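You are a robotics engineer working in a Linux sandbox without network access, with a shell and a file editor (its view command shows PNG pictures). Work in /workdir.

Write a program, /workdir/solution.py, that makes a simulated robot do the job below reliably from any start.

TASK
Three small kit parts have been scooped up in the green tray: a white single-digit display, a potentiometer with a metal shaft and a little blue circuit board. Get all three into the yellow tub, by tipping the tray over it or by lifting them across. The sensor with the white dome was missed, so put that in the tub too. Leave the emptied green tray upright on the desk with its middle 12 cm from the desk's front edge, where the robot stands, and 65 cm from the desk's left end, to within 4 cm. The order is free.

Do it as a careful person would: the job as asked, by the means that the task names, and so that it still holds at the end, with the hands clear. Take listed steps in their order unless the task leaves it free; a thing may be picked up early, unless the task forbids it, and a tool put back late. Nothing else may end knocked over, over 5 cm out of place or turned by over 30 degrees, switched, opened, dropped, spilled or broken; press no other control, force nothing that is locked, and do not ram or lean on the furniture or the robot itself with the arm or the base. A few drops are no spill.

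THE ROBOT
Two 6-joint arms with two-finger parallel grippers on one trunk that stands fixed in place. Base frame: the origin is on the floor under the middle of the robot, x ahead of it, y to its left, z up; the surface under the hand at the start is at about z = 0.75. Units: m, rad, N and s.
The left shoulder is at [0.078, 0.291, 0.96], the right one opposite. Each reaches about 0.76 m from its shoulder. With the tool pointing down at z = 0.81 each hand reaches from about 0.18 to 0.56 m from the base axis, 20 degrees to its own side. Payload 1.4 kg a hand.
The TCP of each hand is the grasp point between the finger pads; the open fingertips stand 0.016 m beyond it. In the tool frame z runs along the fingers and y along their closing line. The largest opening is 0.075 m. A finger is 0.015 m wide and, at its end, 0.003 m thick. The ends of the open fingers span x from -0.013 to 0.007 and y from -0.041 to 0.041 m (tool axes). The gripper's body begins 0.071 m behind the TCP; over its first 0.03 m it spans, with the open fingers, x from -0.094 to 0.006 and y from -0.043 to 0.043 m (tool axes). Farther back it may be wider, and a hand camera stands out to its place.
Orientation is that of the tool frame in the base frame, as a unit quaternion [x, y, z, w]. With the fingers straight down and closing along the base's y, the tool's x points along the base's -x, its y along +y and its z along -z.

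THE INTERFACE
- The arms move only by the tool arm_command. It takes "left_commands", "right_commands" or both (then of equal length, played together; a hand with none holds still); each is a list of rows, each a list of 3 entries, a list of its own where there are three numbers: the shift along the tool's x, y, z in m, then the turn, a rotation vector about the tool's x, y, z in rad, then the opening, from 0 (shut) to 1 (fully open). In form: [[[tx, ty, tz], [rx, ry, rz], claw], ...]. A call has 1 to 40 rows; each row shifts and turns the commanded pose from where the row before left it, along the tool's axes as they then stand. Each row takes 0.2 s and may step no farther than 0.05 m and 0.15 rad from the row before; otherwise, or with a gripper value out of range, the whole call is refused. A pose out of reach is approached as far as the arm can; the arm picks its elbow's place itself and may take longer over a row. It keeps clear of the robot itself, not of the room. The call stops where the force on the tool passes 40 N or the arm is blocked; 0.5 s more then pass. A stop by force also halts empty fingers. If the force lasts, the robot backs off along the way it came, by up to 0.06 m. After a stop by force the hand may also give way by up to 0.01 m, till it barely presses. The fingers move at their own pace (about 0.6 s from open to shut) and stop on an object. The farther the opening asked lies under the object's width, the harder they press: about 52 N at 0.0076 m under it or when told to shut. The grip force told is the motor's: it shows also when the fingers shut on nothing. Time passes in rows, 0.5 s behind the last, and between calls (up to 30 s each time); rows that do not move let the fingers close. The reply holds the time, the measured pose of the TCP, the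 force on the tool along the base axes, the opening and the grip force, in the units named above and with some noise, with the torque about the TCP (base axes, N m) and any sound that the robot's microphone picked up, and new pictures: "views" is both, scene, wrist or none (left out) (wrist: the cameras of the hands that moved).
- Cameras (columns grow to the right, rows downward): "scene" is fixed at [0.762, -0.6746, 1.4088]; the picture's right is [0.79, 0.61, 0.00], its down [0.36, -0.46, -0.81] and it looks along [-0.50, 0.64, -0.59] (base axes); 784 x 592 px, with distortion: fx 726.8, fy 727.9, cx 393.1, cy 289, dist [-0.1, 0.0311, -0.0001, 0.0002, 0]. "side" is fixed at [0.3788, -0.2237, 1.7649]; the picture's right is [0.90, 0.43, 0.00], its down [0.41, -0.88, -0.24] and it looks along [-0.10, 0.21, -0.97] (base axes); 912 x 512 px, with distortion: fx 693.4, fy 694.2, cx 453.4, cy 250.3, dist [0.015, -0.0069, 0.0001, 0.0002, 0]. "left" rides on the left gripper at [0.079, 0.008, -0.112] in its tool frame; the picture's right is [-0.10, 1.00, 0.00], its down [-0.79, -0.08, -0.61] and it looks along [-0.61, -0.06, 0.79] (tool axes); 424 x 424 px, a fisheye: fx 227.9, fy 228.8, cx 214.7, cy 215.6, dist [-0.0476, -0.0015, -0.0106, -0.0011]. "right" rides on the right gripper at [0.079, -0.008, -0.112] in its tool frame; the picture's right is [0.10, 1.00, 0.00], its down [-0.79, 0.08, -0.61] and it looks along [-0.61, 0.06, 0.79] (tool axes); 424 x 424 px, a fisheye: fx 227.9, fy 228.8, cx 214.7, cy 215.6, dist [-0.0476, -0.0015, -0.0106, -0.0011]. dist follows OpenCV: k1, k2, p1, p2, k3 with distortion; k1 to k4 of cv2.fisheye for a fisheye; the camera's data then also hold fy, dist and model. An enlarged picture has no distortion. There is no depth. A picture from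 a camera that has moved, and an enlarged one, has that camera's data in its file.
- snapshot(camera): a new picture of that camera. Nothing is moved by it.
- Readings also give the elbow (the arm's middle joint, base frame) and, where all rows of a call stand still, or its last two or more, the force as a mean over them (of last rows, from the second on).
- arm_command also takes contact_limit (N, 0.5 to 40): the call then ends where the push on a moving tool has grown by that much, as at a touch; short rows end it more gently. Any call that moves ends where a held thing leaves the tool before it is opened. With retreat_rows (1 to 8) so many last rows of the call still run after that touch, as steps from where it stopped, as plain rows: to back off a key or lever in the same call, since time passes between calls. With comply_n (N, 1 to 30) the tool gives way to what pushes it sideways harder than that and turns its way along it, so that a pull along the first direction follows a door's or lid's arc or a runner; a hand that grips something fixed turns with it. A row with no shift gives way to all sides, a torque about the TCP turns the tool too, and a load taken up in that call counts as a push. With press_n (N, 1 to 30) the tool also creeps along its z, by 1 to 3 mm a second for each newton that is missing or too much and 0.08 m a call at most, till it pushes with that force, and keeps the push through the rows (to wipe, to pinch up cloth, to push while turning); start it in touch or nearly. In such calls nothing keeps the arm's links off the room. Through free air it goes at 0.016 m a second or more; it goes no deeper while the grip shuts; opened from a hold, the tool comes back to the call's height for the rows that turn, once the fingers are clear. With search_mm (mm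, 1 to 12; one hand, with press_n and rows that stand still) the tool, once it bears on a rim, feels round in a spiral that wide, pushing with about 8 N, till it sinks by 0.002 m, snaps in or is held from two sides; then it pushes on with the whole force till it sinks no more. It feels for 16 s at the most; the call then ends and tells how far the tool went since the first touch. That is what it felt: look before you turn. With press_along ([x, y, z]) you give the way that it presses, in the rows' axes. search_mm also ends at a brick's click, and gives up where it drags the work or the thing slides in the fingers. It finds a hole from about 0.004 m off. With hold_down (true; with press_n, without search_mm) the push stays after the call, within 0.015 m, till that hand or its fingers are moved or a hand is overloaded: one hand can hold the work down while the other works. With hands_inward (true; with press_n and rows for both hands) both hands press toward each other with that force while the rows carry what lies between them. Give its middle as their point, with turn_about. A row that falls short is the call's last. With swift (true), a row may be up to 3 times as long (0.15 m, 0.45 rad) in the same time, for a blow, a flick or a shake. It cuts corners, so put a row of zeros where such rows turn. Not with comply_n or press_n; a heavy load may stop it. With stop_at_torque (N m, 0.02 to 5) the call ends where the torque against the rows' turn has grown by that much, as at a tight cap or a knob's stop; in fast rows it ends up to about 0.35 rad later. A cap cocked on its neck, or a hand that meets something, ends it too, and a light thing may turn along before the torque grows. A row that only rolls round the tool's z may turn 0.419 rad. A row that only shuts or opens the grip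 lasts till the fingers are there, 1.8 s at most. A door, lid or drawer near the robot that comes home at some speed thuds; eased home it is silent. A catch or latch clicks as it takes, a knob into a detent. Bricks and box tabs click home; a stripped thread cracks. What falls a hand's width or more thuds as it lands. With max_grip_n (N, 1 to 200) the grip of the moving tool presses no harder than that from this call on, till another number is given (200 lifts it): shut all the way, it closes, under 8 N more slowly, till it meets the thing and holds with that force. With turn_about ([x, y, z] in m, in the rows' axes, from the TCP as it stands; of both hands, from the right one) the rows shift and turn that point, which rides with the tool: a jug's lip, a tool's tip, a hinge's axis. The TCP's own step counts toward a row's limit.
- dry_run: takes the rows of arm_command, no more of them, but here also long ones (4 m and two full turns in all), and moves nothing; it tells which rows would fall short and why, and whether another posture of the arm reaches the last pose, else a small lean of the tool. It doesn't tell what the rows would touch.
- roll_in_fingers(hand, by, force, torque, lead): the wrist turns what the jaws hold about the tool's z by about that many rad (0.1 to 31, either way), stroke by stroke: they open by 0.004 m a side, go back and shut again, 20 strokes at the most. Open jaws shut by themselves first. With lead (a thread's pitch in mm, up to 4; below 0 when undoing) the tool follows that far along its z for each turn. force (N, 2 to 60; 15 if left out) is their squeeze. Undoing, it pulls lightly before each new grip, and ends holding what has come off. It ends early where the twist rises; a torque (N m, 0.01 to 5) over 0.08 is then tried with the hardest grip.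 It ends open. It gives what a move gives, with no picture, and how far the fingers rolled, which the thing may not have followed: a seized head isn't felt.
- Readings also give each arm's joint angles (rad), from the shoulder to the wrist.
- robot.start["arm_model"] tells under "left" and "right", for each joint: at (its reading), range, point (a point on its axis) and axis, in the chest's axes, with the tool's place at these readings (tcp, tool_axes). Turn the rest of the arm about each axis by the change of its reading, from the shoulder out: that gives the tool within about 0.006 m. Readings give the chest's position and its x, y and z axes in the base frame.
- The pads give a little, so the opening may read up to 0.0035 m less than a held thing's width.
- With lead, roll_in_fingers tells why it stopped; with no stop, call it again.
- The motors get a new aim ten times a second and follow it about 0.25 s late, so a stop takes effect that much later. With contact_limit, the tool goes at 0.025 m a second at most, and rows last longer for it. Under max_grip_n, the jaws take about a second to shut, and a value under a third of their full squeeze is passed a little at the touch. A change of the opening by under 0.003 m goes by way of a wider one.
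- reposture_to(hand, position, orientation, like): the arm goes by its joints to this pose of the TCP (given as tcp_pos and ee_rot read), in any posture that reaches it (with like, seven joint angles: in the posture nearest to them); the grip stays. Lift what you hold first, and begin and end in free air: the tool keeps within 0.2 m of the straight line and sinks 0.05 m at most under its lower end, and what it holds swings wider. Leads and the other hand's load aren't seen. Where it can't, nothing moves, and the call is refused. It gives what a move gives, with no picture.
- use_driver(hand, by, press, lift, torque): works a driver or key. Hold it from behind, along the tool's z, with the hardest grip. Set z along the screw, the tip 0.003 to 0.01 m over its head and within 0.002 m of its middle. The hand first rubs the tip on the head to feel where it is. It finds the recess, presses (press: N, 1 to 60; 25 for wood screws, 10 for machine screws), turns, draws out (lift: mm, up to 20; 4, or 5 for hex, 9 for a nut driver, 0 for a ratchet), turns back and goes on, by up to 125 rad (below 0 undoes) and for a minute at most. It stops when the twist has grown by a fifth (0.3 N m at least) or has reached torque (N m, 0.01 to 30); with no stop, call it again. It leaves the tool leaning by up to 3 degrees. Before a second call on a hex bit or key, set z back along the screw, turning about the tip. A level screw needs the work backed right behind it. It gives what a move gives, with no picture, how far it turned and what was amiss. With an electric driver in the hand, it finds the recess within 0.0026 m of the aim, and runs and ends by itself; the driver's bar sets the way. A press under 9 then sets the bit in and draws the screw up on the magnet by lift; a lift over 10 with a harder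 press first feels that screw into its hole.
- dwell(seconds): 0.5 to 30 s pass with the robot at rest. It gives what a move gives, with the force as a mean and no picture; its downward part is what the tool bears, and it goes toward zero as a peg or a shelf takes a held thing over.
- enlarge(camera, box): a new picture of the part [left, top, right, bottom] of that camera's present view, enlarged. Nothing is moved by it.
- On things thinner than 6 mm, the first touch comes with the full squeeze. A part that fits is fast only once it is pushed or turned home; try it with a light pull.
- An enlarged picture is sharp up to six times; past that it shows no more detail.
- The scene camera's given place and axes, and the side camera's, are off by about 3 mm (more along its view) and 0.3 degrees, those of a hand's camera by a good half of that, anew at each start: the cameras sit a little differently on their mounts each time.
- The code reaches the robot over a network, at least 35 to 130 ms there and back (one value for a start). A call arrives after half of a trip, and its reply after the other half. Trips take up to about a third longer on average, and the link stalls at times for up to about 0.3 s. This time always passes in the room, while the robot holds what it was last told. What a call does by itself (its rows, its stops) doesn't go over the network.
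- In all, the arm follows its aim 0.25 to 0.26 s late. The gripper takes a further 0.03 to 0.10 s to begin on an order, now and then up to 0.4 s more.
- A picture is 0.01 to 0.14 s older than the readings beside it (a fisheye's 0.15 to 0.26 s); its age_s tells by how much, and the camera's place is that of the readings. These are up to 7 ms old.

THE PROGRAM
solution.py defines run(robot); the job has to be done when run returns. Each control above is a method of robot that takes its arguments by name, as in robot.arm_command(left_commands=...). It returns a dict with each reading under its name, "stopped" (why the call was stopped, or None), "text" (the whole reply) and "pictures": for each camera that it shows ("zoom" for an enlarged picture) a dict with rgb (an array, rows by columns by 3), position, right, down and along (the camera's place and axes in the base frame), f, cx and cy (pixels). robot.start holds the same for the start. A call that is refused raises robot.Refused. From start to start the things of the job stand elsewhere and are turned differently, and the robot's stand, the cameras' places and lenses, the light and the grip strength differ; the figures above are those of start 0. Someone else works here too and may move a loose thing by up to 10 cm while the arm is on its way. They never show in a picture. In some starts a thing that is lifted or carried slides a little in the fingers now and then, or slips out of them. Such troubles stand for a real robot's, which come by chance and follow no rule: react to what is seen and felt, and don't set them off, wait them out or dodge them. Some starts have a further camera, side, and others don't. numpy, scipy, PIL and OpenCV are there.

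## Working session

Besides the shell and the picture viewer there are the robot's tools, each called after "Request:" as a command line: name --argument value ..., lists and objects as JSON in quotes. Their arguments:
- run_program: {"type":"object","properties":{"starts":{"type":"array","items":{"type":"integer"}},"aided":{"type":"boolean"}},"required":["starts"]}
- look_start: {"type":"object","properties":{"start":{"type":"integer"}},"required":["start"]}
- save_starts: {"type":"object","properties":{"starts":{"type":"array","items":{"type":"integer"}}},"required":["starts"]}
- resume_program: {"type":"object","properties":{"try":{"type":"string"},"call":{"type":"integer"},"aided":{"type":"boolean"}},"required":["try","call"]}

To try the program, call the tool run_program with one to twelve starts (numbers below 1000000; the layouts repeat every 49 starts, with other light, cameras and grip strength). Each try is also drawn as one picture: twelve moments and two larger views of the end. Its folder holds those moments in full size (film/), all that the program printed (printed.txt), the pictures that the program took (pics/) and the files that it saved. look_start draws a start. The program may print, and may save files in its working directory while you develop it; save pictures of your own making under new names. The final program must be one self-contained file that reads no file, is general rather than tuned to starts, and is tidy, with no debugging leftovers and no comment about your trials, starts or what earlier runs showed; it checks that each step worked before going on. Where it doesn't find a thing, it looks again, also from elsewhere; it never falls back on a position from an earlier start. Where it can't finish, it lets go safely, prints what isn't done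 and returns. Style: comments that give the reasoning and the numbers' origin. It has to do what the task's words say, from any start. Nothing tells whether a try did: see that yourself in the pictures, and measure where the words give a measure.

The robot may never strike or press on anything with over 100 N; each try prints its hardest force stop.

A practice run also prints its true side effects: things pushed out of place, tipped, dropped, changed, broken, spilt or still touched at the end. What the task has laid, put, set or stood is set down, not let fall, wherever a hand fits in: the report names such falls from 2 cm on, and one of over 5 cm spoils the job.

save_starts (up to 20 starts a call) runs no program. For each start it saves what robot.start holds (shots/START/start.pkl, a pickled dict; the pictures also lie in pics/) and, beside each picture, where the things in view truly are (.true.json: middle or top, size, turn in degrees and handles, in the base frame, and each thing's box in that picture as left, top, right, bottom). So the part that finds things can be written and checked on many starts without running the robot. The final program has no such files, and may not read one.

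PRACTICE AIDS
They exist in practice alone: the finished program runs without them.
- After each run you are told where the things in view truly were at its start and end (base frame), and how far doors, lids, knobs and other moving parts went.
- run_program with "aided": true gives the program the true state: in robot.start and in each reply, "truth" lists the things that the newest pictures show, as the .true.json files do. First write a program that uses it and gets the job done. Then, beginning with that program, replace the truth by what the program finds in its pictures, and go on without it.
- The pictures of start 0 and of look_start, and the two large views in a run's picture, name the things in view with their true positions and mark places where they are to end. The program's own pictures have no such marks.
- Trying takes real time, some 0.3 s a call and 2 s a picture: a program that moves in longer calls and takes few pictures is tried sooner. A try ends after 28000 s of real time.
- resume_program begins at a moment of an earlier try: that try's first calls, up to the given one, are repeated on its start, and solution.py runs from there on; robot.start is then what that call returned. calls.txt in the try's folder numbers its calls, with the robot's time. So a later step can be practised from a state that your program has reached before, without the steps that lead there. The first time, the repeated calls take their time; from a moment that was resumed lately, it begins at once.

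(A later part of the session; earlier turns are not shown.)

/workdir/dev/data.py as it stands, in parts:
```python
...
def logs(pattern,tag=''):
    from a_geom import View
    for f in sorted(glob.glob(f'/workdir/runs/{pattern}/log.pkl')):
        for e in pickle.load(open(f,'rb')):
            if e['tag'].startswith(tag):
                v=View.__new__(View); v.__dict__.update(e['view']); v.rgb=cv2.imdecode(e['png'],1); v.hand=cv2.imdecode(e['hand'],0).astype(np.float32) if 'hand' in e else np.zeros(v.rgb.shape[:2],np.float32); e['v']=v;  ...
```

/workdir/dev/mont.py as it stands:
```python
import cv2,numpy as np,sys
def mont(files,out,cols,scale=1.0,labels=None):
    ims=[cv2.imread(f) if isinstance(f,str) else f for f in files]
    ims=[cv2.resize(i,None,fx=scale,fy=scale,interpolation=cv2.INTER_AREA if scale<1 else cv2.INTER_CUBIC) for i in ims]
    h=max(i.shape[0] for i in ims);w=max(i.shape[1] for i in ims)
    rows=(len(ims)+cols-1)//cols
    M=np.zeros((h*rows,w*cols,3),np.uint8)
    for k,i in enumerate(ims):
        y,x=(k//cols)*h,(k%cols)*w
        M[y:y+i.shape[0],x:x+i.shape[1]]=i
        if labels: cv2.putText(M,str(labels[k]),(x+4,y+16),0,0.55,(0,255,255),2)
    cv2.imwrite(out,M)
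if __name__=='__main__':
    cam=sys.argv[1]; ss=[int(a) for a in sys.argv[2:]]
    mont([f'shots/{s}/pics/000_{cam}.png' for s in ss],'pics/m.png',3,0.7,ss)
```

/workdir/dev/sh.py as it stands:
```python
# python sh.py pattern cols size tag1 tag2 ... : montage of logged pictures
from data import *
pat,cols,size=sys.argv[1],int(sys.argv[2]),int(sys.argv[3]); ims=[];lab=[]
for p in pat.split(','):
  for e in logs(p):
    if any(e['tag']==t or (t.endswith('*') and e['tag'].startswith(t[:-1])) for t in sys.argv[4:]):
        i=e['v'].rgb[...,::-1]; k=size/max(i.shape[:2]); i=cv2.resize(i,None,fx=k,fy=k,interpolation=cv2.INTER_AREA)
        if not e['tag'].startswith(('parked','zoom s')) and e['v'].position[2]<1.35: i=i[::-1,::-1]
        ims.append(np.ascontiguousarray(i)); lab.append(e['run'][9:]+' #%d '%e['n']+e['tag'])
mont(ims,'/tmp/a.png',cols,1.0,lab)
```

Request:
run_program --starts '[8,11,23,25,26,45]' --aided true

```text
start 8: the program ran to its end; ended at 158 s after 74 calls; force stops 0; side effects: none; picture: runs/027_start8/film.png
truly, at the start (base frame, m): motion sensor middle [0.719, -0.007, 0.764], turned -34.0 degrees; spent cell tub top [0.374, 0.068, 0.752], turned 136.0 degrees; motor driver board middle [0.537, 0.2, 0.76], turned -90.0 degrees; single-digit display middle [0.475, 0.197, 0.759], turned -90.0 degrees; potentiometer middle [0.506, 0.205, 0.762], turned -90.0 degrees; parts tray middle [0.493, 0.21, 0.763], turned 0.0 degrees; desk middle [0.75, -0.1, 0.375], turned -90.0 degrees; spent cell tub middle [0.374, 0.068, 0.775], turned 136.0 degrees; potentiometer shaft middle [0.518, 0.2, 0.762], turned to 0.0 degrees (shut 0.0, open 300.0); fan rig switch middle [0.599, -0.57, 0.779], slid to 0.0 (shut 0.0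, open 0.008); fresh alkaline cell middle [0.657, -0.39, 0.761], turned -90.0 degrees; sleeved remote control middle [0.62, -0.244, 0.756], turned -168.0 degrees; jumper wire middle [0.634, 0.071, 0.755], turned 0.0 degrees; jumper wire middle [0.638, 0.074, 0.755], turned 0.0 degrees; fresh alkaline cell middle [0.674, -0.39, 0.761], turned -90.0 degrees; fan rig shaft middle [0.638, -0.624, 0.821], turned to 0.0 degrees (shut 0.0, open 360.0)
truly, at the end (base frame, m): motion sensor middle [0.72, -0.008, 0.764], turned -35.0 degrees; spent cell tub top [0.374, 0.068, 0.752], turned 136.0 degrees; motor driver board middle [0.537, 0.2, 0.76], turned -90.0 degrees; single-digit display middle [0.475, 0.197, 0.759], turned -90.0 degrees; potentiometer middle [0.506, 0.205, 0.762], turned -90.0 degrees; parts tray middle [0.493, 0.21, 0.763], turned 0.0 degrees; desk middle [0.75, -0.1, 0.375], turned -90.0 degrees; fan rig switch middle [0.599, -0.57, 0.779], slid to 0.0 (shut 0.0, open 0.008); speed knob middle [0.595, -0.656, 0.782], turned to 0.0 degrees (shut 0.0, open 270.0)
truly, parts that move: potentiometer shaft turns from 0 (shut) to 300 (open) degrees: 0 at the start, 0 to 0 on the way, 0 at the end; fan rig switch slides from 0 (shut) to 8 (open) mm: 0 at the start, 0 to 0 on the way, 0 at the end; fan rig shaft turns from 0 (shut) to 360 (open) degrees: 0 at the start, 0 to 0 on the way, 0 at the end; speed knob turns from 0 (shut) to 270 (open) degrees: 0 at the start, 0 to 0 on the way, 0 at the end; kit box lid turns from 0 (shut) to 186 (open) degrees: 186 at the start, 186 to 186 on the way, 186 at the end; contact spring slides from 0 (shut) to 8 (open) mm: -0 at the start, -0 to -0 on the way, -0 at the end
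Trouble the fingers met something on their way in
Trouble the fingers met something on their way in
Trouble the fingers met something on their way in

start 11: the program ran to its end; ended at 67 s after 38 calls; force stops 0; side effects: motion sensor is still touched; picture: runs/027_start11/film.png
truly, at the start (base frame, m): motion sensor middle [0.719, -0.007, 0.764], turned -34.0 degrees; spent cell tub top [0.439, 0.088, 0.752], turned -102.0 degrees; motor driver board middle [0.537, 0.2, 0.76], turned -90.0 degrees; single-digit display middle [0.475, 0.197, 0.759], turned -90.0 degrees; potentiometer middle [0.506, 0.205, 0.762], turned -90.0 degrees; parts tray middle [0.493, 0.21, 0.763], turned 0.0 degrees; desk middle [0.75, -0.1, 0.375], turned -90.0 degrees; spent cell tub middle [0.439, 0.088, 0.775], turned -102.0 degrees; remote right key middle [0.615, -0.27, 0.759], slid to -0.0 (shut 0.0, open 0.0); remote three key middle [0.611, -0.252, 0.759], slid to -0.0 (shut 0.0, open 0.0); remote six key middle [0.609, -0.242, 0.759], slid to -0.0 (shut 0.0, open 0.0); remote nine key middle [0.606, -0.232, 0.759], slid to -0.0 (shut 0.0, open 0.0); remote up key middle [0.629, -0.278, 0.759], slid to -0.0 (shut 0.0, open 0.0); remote hash key middle [0.604, -0.223, 0.759], slid to -0.0 (shut 0.0, open 0.0); remote ok key middle [0.626, -0.268, 0.759], slid to -0.0 (shut 0.0, open 0.0); remote down key middle [0.624, -0.259, 0.759], slid to -0.0 (shut 0.0, open 0.0)
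truly, at the end (base frame, m): motion sensor middle [0.716, -0.011, 0.834], turned -33.0 degrees; spent cell tub top [0.439, 0.088, 0.752], turned -102.0 degrees; motor driver board middle [0.537, 0.2, 0.76], turned -90.0 degrees; single-digit display middle [0.475, 0.197, 0.759], turned -90.0 degrees; potentiometer middle [0.506, 0.205, 0.762], turned -90.0 degrees; parts tray middle [0.493, 0.21, 0.763], turned 0.0 degrees; desk middle [0.75, -0.1, 0.375], turned -90.0 degrees; contact spring middle [0.757, -0.027, 0.761], slid to -0.0 (shut 0.0, open 0.008); contact spring middle [0.771, -0.053, 0.761], slid to -0.0 (shut 0.0, open 0.008); black battery lead middle [0.737, -0.08, 0.755]; ultrasonic sensor middle [0.646, -0.059, 0.759], turned -105.0 degrees; sealed controller board pack middle [0.636, -0.01, 0.76], turned 0.0 degrees; red battery lead middle [0.74, -0.082, 0.755]; jumper wire middle [0.726, 0.054, 0.756], turned 0.0 degrees; contact spring middle [0.785, 0.006, 0.761], slid to -0.0 (shut 0.0, open 0.008); battery holder middle [0.785, -0.037, 0.76], turned 28.0 degrees
truly, parts that move: remote right key slides from 0 (shut) to 0 (open) mm: -0 at the start, -0 to -0 on the way, -0 at the end; remote three key slides from 0 (shut) to 0 (open) mm: -0 at the start, -0 to -0 on the way, -0 at the end; remote six key slides from 0 (shut) to 0 (open) mm: -0 at the start, -0 to -0 on the way, -0 at the end; remote nine key slides from 0 (shut) to 0 (open) mm: -0 at the start, -0 to -0 on the way, -0 at the end; remote up key slides from 0 (shut) to 0 (open) mm: -0 at the start, -0 to -0 on the way, -0 at the end; remote hash key slides from 0 (shut) to 0 (open) mm: -0 at the start, -0 to -0 on the way, -0 at the end; remote ok key slides from 0 (shut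) to 0 (open) mm: -0 at the start, -0 to -0 on the way, -0 at the end; remote down key slides from 0 (shut) to 0 (open) mm: -0 at the start, -0 to -0 on the way, -0 at the end
held 0.0248

start 23: the program ran to its end; ended at 148 s after 74 calls; force stops 0; side effects: none; picture: runs/027_start23/film.png
truly, at the start (base frame, m): motion sensor middle [0.719, -0.007, 0.764], turned -34.0 degrees; spent cell tub top [0.344, 0.012, 0.752], turned -16.0 degrees; motor driver board middle [0.537, 0.2, 0.76], turned -90.0 degrees; single-digit display middle [0.475, 0.197, 0.759], turned -90.0 degrees; potentiometer middle [0.506, 0.205, 0.762], turned -90.0 degrees; parts tray middle [0.493, 0.21, 0.763], turned 0.0 degrees; desk middle [0.75, -0.1, 0.375], turned -90.0 degrees; potentiometer shaft middle [0.518, 0.2, 0.762], turned to 0.0 degrees (shut 0.0, open 300.0); spent cell tub middle [0.344, 0.012, 0.775], turned -16.0 degrees; fan rig switch middle [0.599, -0.57, 0.779], slid to 0.0 (shut 0.0, open 0.008); remote right key middle [0.615, -0.27, 0.759], slid to -0.0 (shut 0.0, open 0.0); remote six key middle [0.609, -0.242, 0.759], slid to -0.0 (shut 0.0, open 0.0); jumper wire middle [0.634, 0.071, 0.755], turned 0.0 degrees; remote nine key middle [0.606, -0.232, 0.759], slid to -0.0 (shut 0.0, open 0.0); jumper wire middle [0.638, 0.074, 0.755], turned 0.0 degrees; remote ok key middle [0.626, -0.268, 0.759], slid to -0.0 (shut 0.0, open 0.0)
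truly, at the end (base frame, m): motion sensor middle [0.721, -0.008, 0.764], turned -34.0 degrees; spent cell tub top [0.344, 0.012, 0.752], turned -16.0 degrees; motor driver board middle [0.537, 0.2, 0.76], turned -90.0 degrees; single-digit display middle [0.475, 0.197, 0.759], turned -90.0 degrees; potentiometer middle [0.506, 0.205, 0.762], turned -90.0 degrees; parts tray middle [0.493, 0.21, 0.763], turned 0.0 degrees; desk middle [0.75, -0.1, 0.375], turned -90.0 degrees; fan rig switch middle [0.599, -0.57, 0.779], slid to 0.0 (shut 0.0, open 0.008)
truly, parts that move: potentiometer shaft turns from 0 (shut) to 300 (open) degrees: 0 at the start, 0 to 0 on the way, 0 at the end; fan rig switch slides from 0 (shut) to 8 (open) mm: 0 at the start, 0 to 0 on the way, 0 at the end; remote right key slides from 0 (shut) to 0 (open) mm: -0 at the start, -0 to -0 on the way, -0 at the end; remote six key slides from 0 (shut) to 0 (open) mm: -0 at the start, -0 to -0 on the way, -0 at the end; remote nine key slides from 0 (shut) to 0 (open) mm: -0 at the start, -0 to -0 on the way, -0 at the end; remote ok key slides from 0 (shut) to 0 (open) mm: -0 at the start, -0 to -0 on the way, -0 at the end; remote hash key slides from 0 (shut) to 0 (open) mm: -0 at the start, -0 to -0 on the way, -0 at the end; remote down key slides from 0 (shut) to 0 (open) mm: -0 at the start, -0 to -0 on the way, -0 at the end
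Trouble the fingers met something on their way in
Trouble the fingers met something on their way in
Trouble the fingers met something on their way in

start 25: the program ran to its end; ended at 160 s after 86 calls; force stops 0; side effects: none; picture: runs/027_start25/film.png
truly, at the start (base frame, m): motion sensor middle [0.719, -0.007, 0.764], turned -34.0 degrees; spent cell tub top [0.453, -0.044, 0.752], turned -51.0 degrees; motor driver board middle [0.537, 0.2, 0.76], turned -90.0 degrees; single-digit display middle [0.475, 0.197, 0.759], turned -90.0 degrees; potentiometer middle [0.506, 0.205, 0.762], turned -90.0 degrees; parts tray middle [0.493, 0.21, 0.763], turned 0.0 degrees; desk middle [0.75, -0.1, 0.375], turned -90.0 degrees; potentiometer shaft middle [0.518, 0.2, 0.762], turned to 0.0 degrees (shut 0.0, open 300.0); spent cell tub middle [0.453, -0.044, 0.775], turned -51.0 degrees; fan rig switch middle [0.599, -0.57, 0.779], slid to 0.0 (shut 0.0, open 0.008); fresh alkaline cell middle [0.657, -0.39, 0.761], turned -90.0 degrees; sleeved remote control middle [0.62, -0.244, 0.756], turned -168.0 degrees; left kit box clip middle [0.657, 0.361, 0.766], turned to 80.0 degrees (shut 0.0, open 80.0); jumper wire middle [0.634, 0.071, 0.755], turned 0.0 degrees; jumper wire middle [0.638, 0.074, 0.755], turned 0.0 degrees; fresh alkaline cell middle [0.674, -0.39, 0.761], turned -90.0 degrees
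truly, at the end (base frame, m): motion sensor middle [0.719, -0.007, 0.764], turned -34.0 degrees; spent cell tub top [0.453, -0.044, 0.752], turned -51.0 degrees; motor driver board middle [0.537, 0.2, 0.76], turned -90.0 degrees; single-digit display middle [0.475, 0.197, 0.759], turned -90.0 degrees; potentiometer middle [0.506, 0.205, 0.762], turned -90.0 degrees; parts tray middle [0.493, 0.21, 0.763], turned 0.0 degrees; desk middle [0.75, -0.1, 0.375], turned -90.0 degrees; fan rig switch middle [0.599, -0.57, 0.779], slid to 0.0 (shut 0.0, open 0.008); speed knob middle [0.595, -0.656, 0.782], turned to 0.0 degrees (shut 0.0, open 270.0)
truly, parts that move: potentiometer shaft turns from 0 (shut) to 300 (open) degrees: 0 at the start, 0 to 0 on the way, 0 at the end; fan rig switch slides from 0 (shut) to 8 (open) mm: 0 at the start, 0 to 0 on the way, 0 at the end; left kit box clip turns from 0 (shut) to 80 (open) degrees: 80 at the start, 80 to 80 on the way, 80 at the end; speed knob turns from 0 (shut) to 270 (open) degrees: 0 at the start, 0 to 0 on the way, 0 at the end; kit box lid turns from 0 (shut) to 186 (open) degrees: 186 at the start, 186 to 186 on the way, 186 at the end
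Trouble the green tray was not seen from close by
Trouble the green tray was not seen from close by
Trouble the green tray was not seen from close by

start 26: the program ran to its end; ended at 144 s after 70 calls; force stops 0; side effects: none; picture: runs/027_start26/film.png
truly, at the start (base frame, m): motion sensor middle [0.719, -0.057, 0.764], turned -34.0 degrees; spent cell tub top [0.468, -0.116, 0.752], turned 48.0 degrees; motor driver board middle [0.537, 0.15, 0.76], turned -90.0 degrees; single-digit display middle [0.475, 0.147, 0.759], turned -90.0 degrees; potentiometer middle [0.506, 0.155, 0.762], turned -90.0 degrees; parts tray middle [0.492, 0.16, 0.763], turned 0.0 degrees; desk middle [0.75, -0.15, 0.375], turned -90.0 degrees; potentiometer shaft middle [0.518, 0.15, 0.762], turned to 0.0 degrees (shut 0.0, open 300.0); remote three key middle [0.611, -0.302, 0.759], slid to -0.0 (shut 0.0, open 0.0); remote six key middle [0.609, -0.292, 0.759], slid to -0.0 (shut 0.0, open 0.0); remote nine key middle [0.606, -0.282, 0.759], slid to -0.0 (shut 0.0, open 0.0); remote hash key middle [0.604, -0.272, 0.759], slid to -0.0 (shut 0.0, open 0.0); spent cell tub middle [0.468, -0.116, 0.775], turned 48.0 degrees; fan rig switch middle [0.599, -0.62, 0.779], slid to 0.0 (shut 0.0, open 0.008); remote down key middle [0.624, -0.309, 0.759], slid to -0.0 (shut 0.0, open 0.0); remote two key middle [0.621, -0.299, 0.759], slid to -0.0 (shut 0.0, open 0.0)
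truly, at the end (base frame, m): motion sensor middle [0.732, -0.051, 0.763], turned -96.0 degrees; spent cell tub top [0.468, -0.116, 0.752], turned 48.0 degrees; motor driver board middle [0.537, 0.15, 0.76], turned -90.0 degrees; single-digit display middle [0.475, 0.147, 0.759], turned -90.0 degrees; potentiometer middle [0.506, 0.155, 0.762], turned -90.0 degrees; parts tray middle [0.492, 0.16, 0.763], turned 0.0 degrees; desk middle [0.75, -0.15, 0.375], turned -90.0 degrees; fan rig switch middle [0.599, -0.62, 0.779], slid to 0.0 (shut 0.0, open 0.008)
truly, parts that move: potentiometer shaft turns from 0 (shut) to 300 (open) degrees: 0 at the start, 0 to 0 on the way, 0 at the end; remote three key slides from 0 (shut) to 0 (open) mm: -0 at the start, -0 to -0 on the way, -0 at the end; remote six key slides from 0 (shut) to 0 (open) mm: -0 at the start, -0 to -0 on the way, -0 at the end; remote nine key slides from 0 (shut) to 0 (open) mm: -0 at the start, -0 to -0 on the way, -0 at the end; remote hash key slides from 0 (shut) to 0 (open) mm: -0 at the start, -0 to -0 on the way, -0 at the end; fan rig switch slides from 0 (shut) to 8 (open) mm: 0 at the start, 0 to 0 on the way, 0 at the end; remote down key slides from 0 (shut) to 0 (open) mm: -0 at the start, -0 to -0 on the way, -0 at the end; remote two key slides from 0 (shut) to 0 (open) mm: -0 at the start, -0 to -0 on the way, -0 at the end
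Trouble the right arm was stopped: stopped in row 8 (right hand): the held thing left the tool; the commanded pose is now the measured one
Trouble the sensor is not where it seemed to be
Trouble the sensor is not where it seemed to be

start 45: the program ran to its end; ended at 165 s after 84 calls; force stops 0; side effects: none; picture: runs/027_start45/film.png
truly, at the start (base frame, m): motion sensor middle [0.719, -0.057, 0.764], turned -34.0 degrees; spent cell tub top [0.371, 0.043, 0.752], turned -95.0 degrees; motor driver board middle [0.537, 0.15, 0.76], turned -90.0 degrees; single-digit display middle [0.475, 0.147, 0.759], turned -90.0 degrees; potentiometer middle [0.506, 0.155, 0.762], turned -90.0 degrees; parts tray middle [0.492, 0.16, 0.763], turned 0.0 degrees; desk middle [0.75, -0.15, 0.375], turned -90.0 degrees; spent cell tub middle [0.371, 0.043, 0.775], turned -95.0 degrees; kit box lid middle [0.692, 0.214, 0.772], turned to 186.0 degrees (shut 0.0, open 186.0); remote three key middle [0.611, -0.302, 0.759], slid to -0.0 (shut 0.0, open 0.0); remote six key middle [0.609, -0.292, 0.759], slid to -0.0 (shut 0.0, open 0.0); remote nine key middle [0.606, -0.282, 0.759], slid to -0.0 (shut 0.0, open 0.0); remote hash key middle [0.604, -0.272, 0.759], slid to -0.0 (shut 0.0, open 0.0); remote down key middle [0.624, -0.309, 0.759], slid to -0.0 (shut 0.0, open 0.0); remote two key middle [0.621, -0.299, 0.759], slid to -0.0 (shut 0.0, open 0.0); remote five key middle [0.619, -0.29, 0.759], slid to -0.0 (shut 0.0, open 0.0)
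truly, at the end (base frame, m): motion sensor middle [0.719, -0.057, 0.764], turned -34.0 degrees; spent cell tub top [0.371, 0.043, 0.752], turned -95.0 degrees; motor driver board middle [0.537, 0.15, 0.76], turned -90.0 degrees; single-digit display middle [0.475, 0.147, 0.759], turned -90.0 degrees; potentiometer middle [0.506, 0.155, 0.762], turned -90.0 degrees; parts tray middle [0.492, 0.16, 0.763], turned 0.0 degrees; desk middle [0.75, -0.15, 0.375], turned -90.0 degrees
truly, parts that move: kit box lid turns from 0 (shut) to 186 (open) degrees: 186 at the start, 186 to 186 on the way, 186 at the end; remote three key slides from 0 (shut) to 0 (open) mm: -0 at the start, -0 to -0 on the way, -0 at the end; remote six key slides from 0 (shut) to 0 (open) mm: -0 at the start, -0 to -0 on the way, -0 at the end; remote nine key slides from 0 (shut) to 0 (open) mm: -0 at the start, -0 to -0 on the way, -0 at the end; remote hash key slides from 0 (shut) to 0 (open) mm: -0 at the start, -0 to -0 on the way, -0 at the end; remote down key slides from 0 (shut) to 0 (open) mm: -0 at the start, -0 to -0 on the way, -0 at the end; remote two key slides from 0 (shut) to 0 (open) mm: -0 at the start, -0 to -0 on the way, -0 at the end; remote five key slides from 0 (shut) to 0 (open) mm: -0 at the start, -0 to -0 on the way, -0 at the end
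Trouble the green tray was not seen from close by
Trouble the green tray was not seen from close by
Trouble the green tray was not seen from close by
```

```bash
cd /workdir; for s in 8 11 23 26; do echo "=== $s"; cut -c1-230 runs/027_start$s/notes.txt; done
```

```text
=== 8
  6.5 #5 survey [-5.1 -0.9] -0.4 [-5.3  0. ] -0.1
  6.5 #5 == take_sensor
  6.5 #8 survey [-5.6 -1.1] -0.4 [-5.3  0. ] -0.2
  6.5 #9   fit_sensor [ 0.686  -0.404   0.7623] 0.4
  6.5 #10   fit_sensor [ 0.731  -0.404   0.7623] 0.38
  6.5 #11   fit_sensor [ 0.716  -0.008   0.7623] 0.62
 33.0 #12   fingers 0.075 0.0752
 34.1 #14   eye right True [ 1.9 -0.2 -4. ]
 42.2 #17 inspect right green tray [-5.6 -1.4] -0.4 [ 0.3  0.2  0.1  0.8  1.5 -2.2] [-0.  3. -0.]
 48.3 #22 inspect right yellow tub [-3.8 -2.1] -0.6 [ 0.6  0.2  0.1  0.3  2.1 -1.9] [-2.  2. -2.]
 55.2 #27   fit_sensor [ 0.7137 -0.0089  0.7623] 0.79
 55.2 #27 sight 0.79 [ 0.7134 -0.0102  0.7617] 143.0
 61.4 #30   fit_sensor [ 0.7134 -0.0102  0.7617] 0.55
 61.4 #30 sight 0.55 [ 0.7138 -0.0104  0.7618] 143.0
 68.5 #35 approach right 4.4  20.5 y  17 t 56 r -20 o 38.5 err [-2.1 -1.2 -3.7] bend 0.25
 68.5 #35 TROUBLE take_sensor the fingers met something on their way in
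 68.5 #35 == recover
 70.2 #36   fingers 0.046 0.046
 78.7 #41 survey [-5.6 -1.1] -0.4 [-5.3  0. ] -0.1
 78.7 #41 == take_sensor
 94.0 #44   fit_sensor [ 0.7138 -0.0104  0.7618] 0.79
 94.0 #44 sight 0.79 [ 0.7125 -0.0072  0.7622] 143.0
 99.7 #47   fit_sensor [ 0.7125 -0.0072  0.7622] 0.38
 99.7 #47 sight 0.38 [ 0.7157 -0.0096  0.7615] 143.0
106.9 #52 approach right 7.2  25.9 y  17 t 57 r -22 o 38.6 err [ 2.3 -2.2  6.5] bend 0.27
106.9 #52 TROUBLE take_sensor the fingers met something on their way in
106.9 #52 == recover
108.7 #53   fingers 0.046 0.046
117.0 #58 survey [-5.6 -1.1] -0.4 [-5.4 -0. ] -0.1
117.0 #58 == take_sensor
132.0 #61   fit_sensor [ 0.7157 -0.0096  0.7615] 0.81
132.0 #61 sight 0.81 [ 0.7125 -0.0075  0.7627] 143.0
137.8 #64   fit_sensor [ 0.7125 -0.0075  0.7627] 0.54
137.8 #64 sight 0.54 [ 0.7143 -0.0101  0.762 ] 143.0
144.8 #68 approach right 8.7  21.3 y   9 t 54 r  -2 o 45.5 err [2.1 0.6 8.4] bend 0.25
144.8 #68 TROUBLE take_sensor the fingers met something on their way in
144.8 #68 == recover
146.6 #69   fingers 0.054 0.054
154.7 #74 survey [-5.6 -1.1] -0.4 [-5.4 -0. ] -0.1
154.7 #74 END ('parts ', array([0.493, 0.21 , 0.763])) ('spent ', array([0.374, 0.068, 0.752])) ('motion', array([ 0.72 , -0.008,  0.764])) ('single', array([0.475, 0.197, 0.759])) ('potent', array([0.506, 0.205, 0.762])) ('motor 
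=== 11
  6.7 #5 survey [ 7.4 -0.4] -0.1 [ 8.3 -0.9] -0.2
  6.7 #5 == take_sensor
  6.7 #8 survey [ 7.4 -0.4] -0.1 [ 8.2 -0.8] -0.1
  6.7 #9   fit_sensor [ 0.728  -0.008   0.7623] 0.85
 21.6 #10   fingers 0.075 0.075
 22.7 #12   eye right True [0.3 0.1 2.5]
 31.1 #15 inspect right green tray [ 6.2 -0.5] -0.4 [-0.8  0.3  0.1  1.1 -1.5 -1.1] [9. 0. 0.]
 38.1 #20 inspect right yellow tub [ 8.5 -2.2] -0.7 [-0.4  0.4  0.1  0.7 -0.8 -0.9] [ 9. -1.  0.]
 44.5 #25   fit_sensor [ 0.7266 -0.0079  0.7623] 0.82
 44.5 #25 sight 0.82 [ 0.726  -0.0106  0.7619] 143.0
 50.4 #28   fit_sensor [ 0.726  -0.0106  0.7619] 0.58
 50.4 #28 sight 0.58 [ 0.7263 -0.0108  0.7619] 143.0
 58.9 #34 approach right 1.2  17.1 y  16 t 56 r -24 o 38.7 err [-0.9 -0.7 -0.2] bend 0.23
 61.3 #35    MOVED motion sensor [ 0.719 -0.008  0.764] -> [ 0.723 -0.009  0.765] -34.0 2
 61.3 #35   fingers 0.0 0.0248
 62.7 #36    MOVED motion sensor [ 0.723 -0.009  0.765] -> [ 0.716 -0.012  0.777] -33.0 2
 66.5 #38 END ('parts ', array([0.493, 0.21 , 0.763])) ('spent ', array([0.439, 0.088, 0.752])) ('motion', array([ 0.716, -0.011,  0.834])) ('single', array([0.475, 0.197, 0.759])) ('potent', array([0.506, 0.205, 0.762])) ('motor 
=== 23
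  6.7 #5 survey [2.7 0.7] 0.1 [4.3 1. ] 0.7
  6.7 #5 == take_sensor
  6.7 #8 survey [2.7 0.7] 0.1 [4.3 1. ] 0.7
  6.7 #9   fit_sensor [ 0.746  -0.404   0.7623] 0.34
  6.7 #10   fit_sensor [ 0.824  -0.776   0.7623] 0.27
  6.7 #11   fit_sensor [ 0.677  -0.407   0.7623] 0.38
  6.7 #12   fit_sensor [0.548  0.208  0.7623] 0.32
  6.7 #13   fit_sensor [ 0.722  -0.008   0.7623] 0.58
 30.0 #14   fingers 0.075 0.075
 31.1 #16   eye right True [-1.8 -1.4 -1.6]
 39.3 #19 inspect right green tray [ 1.6 -0.1] -0.0 [-0.1  0.3  0.1  1.3  0.9 -2.9] [7. 5. 0.]
 46.4 #24 inspect right yellow tub [ 3.2 -0.5] 0.1 [ 0.1  0.5  0.1  0.7  1.1 -2.9] [7. 4. 0.]
 53.0 #29   fit_sensor [ 0.7236 -0.0063  0.7623] 0.82
 53.0 #29 sight 0.82 [ 0.7223 -0.0086  0.7627] 144.0
 58.4 #32   fit_sensor [ 0.7223 -0.0086  0.7627] 0.6
 58.4 #32 sight 0.6 [ 0.7237 -0.0098  0.7618] 144.0
 65.5 #37 approach right 8.0  19.5 y  18 t 56 r -20 o 38.4 err [ 3.  -0.4  7.4] bend 0.25
 65.5 #37 TROUBLE take_sensor the fingers met something on their way in
 65.5 #37 == recover
 67.2 #38   fingers 0.0459 0.0461
 75.6 #43 survey [2.7 0.7] 0.1 [4.4 1.1] 0.7
 75.6 #43 == take_sensor
 88.5 #46   fit_sensor [ 0.7237 -0.0098  0.7618] 0.83
 88.5 #46 sight 0.83 [ 0.7205 -0.0066  0.7634] 144.0
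 94.1 #49   fit_sensor [ 0.7205 -0.0066  0.7634] 0.56
 94.1 #49 sight 0.56 [ 0.7232 -0.0103  0.7625] 144.0
101.4 #54 approach right 7.3  17.3 y  10 t 53 r  -3 o 45.5 err [ 3.  -0.5  6.6] bend 0.25
101.4 #54 TROUBLE take_sensor the fingers met something on their way in
101.4 #54 == recover
103.2 #55   fingers 0.0529 0.0531
111.2 #60 survey [2.7 0.7] 0.1 [4.4 1.1] 0.8
111.2 #60 == take_sensor
125.6 #63   fit_sensor [ 0.7232 -0.0103  0.7625] 0.83
125.6 #63 sight 0.83 [ 0.7216 -0.0058  0.7623] 145.0
131.8 #66   fit_sensor [ 0.7216 -0.0058  0.7623] 0.61
131.8 #66 sight 0.61 [ 0.7263 -0.009   0.7615] 145.0
136.5 #68 approach right 11.4  24.4 y  18 t 57 r -23 o 37.6 err [ 3.6 -1.1 10.7] bend 0.28
136.5 #68 TROUBLE take_sensor the fingers met something on their way in
136.5 #68 == recover
138.3 #69   fingers 0.0459 0.0461
146.4 #74 survey [2.7 0.7] 0.1 [4.4 1.1] 0.8
146.4 #74 END ('parts ', array([0.493, 0.21 , 0.763])) ('spent ', array([0.344, 0.012, 0.752])) ('motion', array([ 0.721, -0.008,  0.764])) ('single', array([0.475, 0.197, 0.759])) ('potent', array([0.506, 0.205, 0.762])) ('motor 
=== 26
  6.7 #5 survey [ 1.5 -0.5] 0.3 [ 2.1 -2.6] 0.1
  6.7 #5 == take_sensor
  6.7 #8 survey [ 1.5 -0.6] 0.3 [ 2.1 -2.5] 0.1
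  6.7 #9   fit_sensor [ 0.728  -0.449   0.7623] 0.38
  6.7 #10   fit_sensor [ 0.755  -0.143   0.7623] 0.47
  6.7 #11   fit_sensor [ 0.695  -0.449   0.7623] 0.36
  6.7 #12   fit_sensor [ 0.665  -0.452   0.7623] 0.37
  6.7 #13   fit_sensor [ 0.74   -0.179   0.7623] 0.31
  6.7 #14   fit_sensor [ 0.722  -0.056   0.7623] 0.62
 32.8 #15   fingers 0.075 0.075
 33.9 #17   eye right True [ 0.4 -0.6 -3.6]
 41.7 #20 inspect right green tray [ 0.9 -0.4] 0.0 [-0.4  0.2  0.2  1.  -1.5 -1.6] [ 5. -2. -1.]
 49.2 #25 inspect right yellow tub [ 1. -3.] -0.2 [-0.4  0.3  0.1  0.6 -1.6 -1.7] [ 4. -3.  0.]
 55.2 #30   fit_sensor [ 0.7207 -0.0541  0.7623] 0.8
 55.2 #30 sight 0.8 [ 0.7198 -0.0581  0.762 ] 144.0
 60.5 #33   fit_sensor [ 0.7198 -0.0581  0.762 ] 0.61
 60.5 #33 sight 0.61 [ 0.7202 -0.0584  0.7621] 144.0
 68.2 #39 approach right 1.6  10.2 y  21 t 51 r  -4 o 41.5 err [ 0.3 -0.2  1.5] bend 0.24
 70.8 #40    MOVED motion sensor [ 0.719 -0.057  0.764] -> [ 0.725 -0.057  0.765] -48.0 4
 70.8 #40   fingers 0.0 0.0231
 72.2 #41    MOVED motion sensor [ 0.725 -0.057  0.765] -> [ 0.715 -0.059  0.77 ] -48.0 3
 75.2 #42    MOVED motion sensor [ 0.715 -0.059  0.77 ] -> [ 0.732 -0.051  0.763] -96.0 141
 75.2 #42    TEXT stopped in row 8 (right hand): the held thing left the tool; the commanded pose is now the measured one ['stopped in row 8 (right hand): the held thing left the tool; the commanded pose is now the measured one']
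 75.2 #42 TROUBLE take_sensor the right arm was stopped: stopped in row 8 (right hand): the held thing left the tool; the commanded pose is now the measured one
 75.2 #42 == recover
 76.8 #43   fingers 0.0 0.0
 82.7 #47 survey [ 1.5 -0.5] 0.3 [ 2.1 -2.3] 0.1
 82.7 #47 == take_sensor
 98.0 #50   fit_sensor [ 0.7202 -0.0584  0.7621] 0.38
 98.0 #50 TROUBLE sight_sensor the sensor is not where it seemed to be
 98.0 #50 == recover
104.6 #54 survey [ 1.5 -0.6] 0.3 [ 2.1 -2.5] 0.1
104.6 #54 == take_sensor
104.6 #57 survey [ 1.5 -0.5] 0.3 [ 2.1 -2.5] 0.1
104.6 #58   fit_sensor [ 0.665  -0.452   0.7623] 0.34
104.6 #59   fit_sensor [ 0.728  -0.449   0.7623] 0.37
104.6 #60   fit_sensor [ 0.695  -0.449   0.7623] 0.36
104.6 #61   fit_sensor [ 0.755  -0.143   0.7623] 0.45
104.6 #62   fit_sensor [ 0.74   -0.179   0.7623] 0.32
104.6 #63   fit_sensor [ 0.749  -0.041   0.7623] 0.27
134.6 #66   fit_sensor [ 0.7555 -0.1396  0.7623] 0.32
134.6 #66 TROUBLE sight_sensor the sensor is not where it seemed to be
134.6 #66 == recover
140.8 #70 survey [ 1.5 -0.5] 0.3 [ 2.1 -2.5] 0.1
140.8 #70 END ('parts ', array([0.492, 0.16 , 0.763])) ('spent ', array([ 0.468, -0.116,  0.752])) ('motion', array([ 0.732, -0.051,  0.763])) ('single', array([0.475, 0.147, 0.759])) ('potent', array([0.506, 0.155, 0.762])) ('mot
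```

```bash
cd /workdir; for s in 25 45; do echo "=== $s"; cut -c1-200 runs/027_start$s/notes.txt | head -30; done; cd dev; python sh.py 027_start25,027_start45 4 380 'zoom left' 'zoom right' 'wide left' 'wide right'; cat data.py t13.py t23.py t61.py
```

```text
=== 25
  6.5 #4   rim share 0.5
  6.5 #5 survey [-1.1  2.3] -0.4 [-2.2  2.7] -0.8
  6.5 #5 == take_sensor
  6.5 #7   rim share 0.5
  6.5 #8 survey [-1.1  2.3] -0.4 [-1.9  2.8] -0.8
  6.5 #9   fit_sensor [ 0.737  -0.398   0.7623] 0.42
  6.5 #10   fit_sensor [ 0.707  -0.398   0.7623] 0.42
  6.5 #11   fit_sensor [ 0.719  -0.005   0.7623] 0.71
 27.1 #12   fingers 0.075 0.0749
 28.2 #14   eye right True [-1.6  1.   3.2]
 36.1 #17   rim share 0.47
 36.1 #17 SEARCH green tray
 43.2 #22   rim share 0.47
 43.2 #22 SEARCH green tray
 49.9 #27   rim share 0.46
 49.9 #27 SEARCH green tray
 56.5 #32   rim share 0.5
 56.5 #32 TROUBLE inspect the green tray was not seen from close by
 56.5 #32 == recover
 64.8 #35   rim share 0.5
 64.8 #36 survey [-1.1  2.3] -0.4 [-1.9  2.8] -0.8
 64.8 #36 == take_sensor
 72.8 #37   fingers 0.075 0.0749
 73.9 #39   eye right True [-1.8  1.   3.6]
 81.9 #42   rim share 0.46
 81.9 #42 SEARCH green tray
 89.7 #47   rim share 0.45
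 89.7 #47 SEARCH green tray
 96.7 #52   rim share 0.48
 96.7 #52 SEARCH green tray
=== 45
  6.6 #5 survey [-0.5  0.1] 0.1 [-0.2  1.4] 0.2
  6.6 #5 == take_sensor
  6.6 #8 survey [-0.4  0.1] 0.1 [-0.2  1.3] 0.2
  6.6 #9   fit_sensor [ 0.719  -0.056   0.7623] 0.84
 27.0 #10   fingers 0.075 0.0751
 28.0 #12   eye right True [ 4.2 -1.1 -0.6]
 36.1 #15   rim share 0.5
 36.1 #15 SEARCH green tray
 43.9 #20   rim share 0.5
 43.9 #20 SEARCH green tray
 51.5 #25   rim share 0.49
 51.5 #25 SEARCH green tray
 58.0 #30   rim share 0.5
 58.0 #30 TROUBLE inspect the green tray was not seen from close by
 58.0 #30 == recover
 66.4 #34 survey [-0.5  0.1] 0.1 [-0.2  1.5] 0.2
 66.4 #34 == take_sensor
 75.4 #35   fingers 0.075 0.0751
 76.5 #37   eye right True [ 3.8 -0.9 -0.4]
 84.2 #40   rim share 0.48
 84.2 #40 SEARCH green tray
 91.6 #45   rim share 0.5
 91.6 #45 SEARCH green tray
 98.2 #50   rim share 0.5
 98.2 #50 SEARCH green tray
104.9 #55   rim share 0.49
104.9 #55 TROUBLE inspect the green tray was not seen from close by
104.9 #55 == recover
112.7 #59 survey [-0.5  0.1] 0.1 [-0.2  1.5] 0.2
112.7 #59 == take_sensor
import sys,json,pickle,glob; sys.path.insert(0,'/workdir/src'); sys.path.insert(0,'/workdir/dev')
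import numpy as np,cv2
from mont import mont
np.set_printoptions(suppress=True,linewidth=200,precision=4)
def start(s): return pickle.load(open(f'/workdir/shots/{s}/start.pkl','rb'))
def truth(s):
    T={}
    for f in glob.glob(f'/workdir/shots/{s}/pics/*.true.json'):
        d=json.load(open(f))
        for t in (d if isinstance(d,list) else d.get('things',d.get('truth'))): T.setdefault(t['name'],dict(t,c=np.array(t.get('centre',t.get('top')))))
    return T
def deskf(T):
    d=T['desk']; a=np.radians(d['yaw']+90); R=np.array([[np.cos(a),-np.sin(a),0],[np.sin(a),np.cos(a),0],[0,0,1]])
    return lambda x,y,z=.75: np.stack(np.broadcast_arrays(np.asarray(x)-.65,np.asarray(y)+.2,z),-1)@R.T+[d['c'][0],d['c'][1],0]
def logs(pattern,tag=''):
    from a_geom import View
    for f in sorted(glob.glob(f'/workdir/runs/{pattern}/log.pkl')):
        for e in pickle.load(open(f,'rb')):
            if e['tag'].startswith(tag):
                v=View.__new__(View); v.__dict__.update(e['view']); v.rgb=cv2.imdecode(e['png'],1); v.hand=cv2.imdecode(e['hand'],0).astype(np.float32) if 'hand' in e else np.zeros(v.rgb.shape[:2],np.float32); e['v']=v; e['run']=f.split('/')[-2]; yield e
from data import *
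from d_plan import *
import time
def box(c,yaw,L,W,H,z0):
    x,y,z=grid(np.arange(-L/2,L/2+1e-4,.002),np.arange(-W/2,W/2+1e-4,.002),np.arange(0,H,.003)); return np.c_[x,y,z]@rot(UP*yaw).T+[c[0],c[1],z0]
def rect(chart,c,yaw,L,W): return (abs((chart.xy-c[:2])@rot(UP*yaw)[:2,:2])<[L/2,W/2]).all(-1)
def clutter(T):
    f=deskf(T); y0=np.radians(T['desk']['yaw']+90); W=WORKSPACE; D=np.radians
    low=rect(W,f(.53,-.109),y0,.1,.08)|rect(W,f(.479,-.214),y0,.075,.127)|rect(W,f(.553,-.199),y0,.08,.067)|rect(W,f(.683,-.123),y0+D(27),.068,.062)|rect(W,f(.56,-.28),y0,.2,.16)
    return [Heap(W,low,.77),Heap(W,rect(W,f(.572,.001),y0+D(-7),.188,.15)|rect(W,f(.592,.164),y0+D(-7),.188,.17),.789)]
def eul(p,a): 
    e=Rotation.from_matrix(p.axes).as_euler('ZYZ'); return '%5.1f y%4.0f t%3.0f r%4.0f'%(p.cost,np.degrees(wrap(e[0]-a.bearing(p.place))),180-np.degrees(e[1]),np.degrees(e[2]))
class R_:
    def __init__(s,st): s.start=st
if __name__=='__main__':
  import warnings; warnings.simplefilter('ignore')
  for s in map(int,sys.argv[1:]):
    t0=time.time();st=start(s);T=truth(s);f=deskf(T); arms=[Arm(R_(st),x) for x in('left','right')]
    tray=Bin(TRAY,T['parts tray']['c'],np.radians(T['parts tray']['yaw'])); tub=Bin(TUB,T['spent cell tub']['c'],np.radians(T['spent cell tub']['yaw']))
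    ob=clutter(T); goal=f(.28,.1); y0=np.radians(T['desk']['yaw']+90); t2=Bin(TRAY,goal,tray.yaw)
    sens=box(f(.619,-.107),y0+np.radians(-34),.024,.032,.02,.752); board=box(f(.325,.09),y0,.028,.022,.013,.753)
    for a in arms:
        sh=plan_shift(a,ob+[tub],[],tray,goal)[0]; g=plan_grasp(a,ob+[tub,t2],board,.753); gs=plan_grasp(a,ob+[tub,t2],sens,.752)
        load=box([0,0],0,.028,.022,.013,.002); r=plan_release(a,ob+[tub,t2],tub,load,.03,.014)
        print('%2d'%s,a.side[0],' | '.join(n+' '+(eul(p,a) if p.place is not None else ' '*21) for n,p in(('shift',sh),('board',g),('sens',gs),('rel',r))),'%.0fs'%(time.time()-t0))
from t13 import *
import warnings; warnings.simplefilter('ignore')
for s in map(int,sys.argv[1:]):
  for cam in('scene','side'):
    t0=time.time();st=start(s);T=truth(s);f=deskf(T); a=Arm(R_(st),'right'); y0=np.radians(T['desk']['yaw']+90)
    S=Sensor(np.r_[f(.619,-.107,.7623),y0+np.radians(-34)],1); G=Ground(); v=View(st['pictures'][cam]); G.add(v);G.add_box(v)
    ob=G.heaps(np.zeros_like(G.bare),S)
    gs=plan_grasp(a,ob,S)
    H,sh,_=HANDS['right']; H=H.copy(); H[:,1]+=sh*gs.opening/2; pts=H@gs.axes.T+gs.place; cam_z=pts[H[:,0]>.06][:,2].min()
    loc=(pts-S.middle)@rot(UP*y0); low=pts[:,2]<.79; wall=(.0225-np.tan(np.radians(7))*loc[:,0]-loc[:,1])[low&(loc[:,0]>-.17)].min()
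    hold=((np.array([.021,-.007])-loc[:,:2])@heading(np.radians(29))[:2])[pts[:,2]<.769].min()
    print('%2d'%s,cam[:2],'span %.3f'%a.span(S.middle),'box at %.0f'%(1000*ob[1].distance(S.middle[None])[0]),eul(gs,a),'o%.0f'%(gs.opening*1000),'%.0fs'%(time.time()-t0),((S.core-gs.place)@gs.axes*1000).round(1),'cam %.3f wall %.0f holder %.0f'%(cam_z,wall*1000,hold*1000),'bend %.2f'%(a.solve(gs.place,gs.axes)[2]-.24))
import sys,pickle,numpy as np
sys.path.insert(0,'/workdir/src'); sys.path.insert(0,'/workdir/dev')
from data import *
from d_plan import *
run,a,b=sys.argv[1],int(sys.argv[2]),int(sys.argv[3]); side=sys.argv[4] if len(sys.argv)>4 else 'right'
for n,name,kw,r in pickle.load(open(f'/workdir/runs/{run}/calls.pkl','rb')):
    if a<=n<=b and side+'_tcp_pos' in r:
        p=np.array(r[side+'_tcp_pos']); R=Rotation.from_quat(r[side+'_ee_rot']).as_matrix()
        H,sh,_=HANDS[side]; H=H.copy(); H[:,1]+=sh*r[side+'_width']/2; pts=H@R.T+p; d=robot_distance(pts)
        cam=H[:,0]>.015; body=(H[:,2]<-.062)&~cam; fin=~cam&~body
        e=Rotation.from_matrix(R).as_euler('ZYZ',degrees=True)
        print(n,name[:5],len(kw.get(side+'_commands',[])),'%.1f'%r['time'],p,e.round(0),'F',r[side+'_contact_force'],'T',r[side+'_ft_torque'],'w',r[side+'_width'],'d cam/body/fin',[int(1000*d[m].min()) for m in(cam,body,fin)],'elb',r[side+'_joint angles'][3],r['stopped'] and r['stopped'][:40])
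```

```bash
cd /workdir/dev; python - <<'E'
from data import *
ims=[];lab=[]
for p,ns in(('027_start25',(17,22)),('027_start45',(15,20)),('027_start8',(17,))):
  for e in logs(p,'zoom'):
    if e['n'] in ns: ims.append(np.ascontiguousarray(e['v'].rgb[::-1,::-1,::-1])); lab.append(e['run']+str(e['n'])); print(e['v'].rgb.shape)
mont(ims,'/tmp/a.png',3,.6,lab)
E
```

```text
(424, 424, 3)
(424, 424, 3)
(424, 424, 3)
(424, 424, 3)
(424, 424, 3)
```

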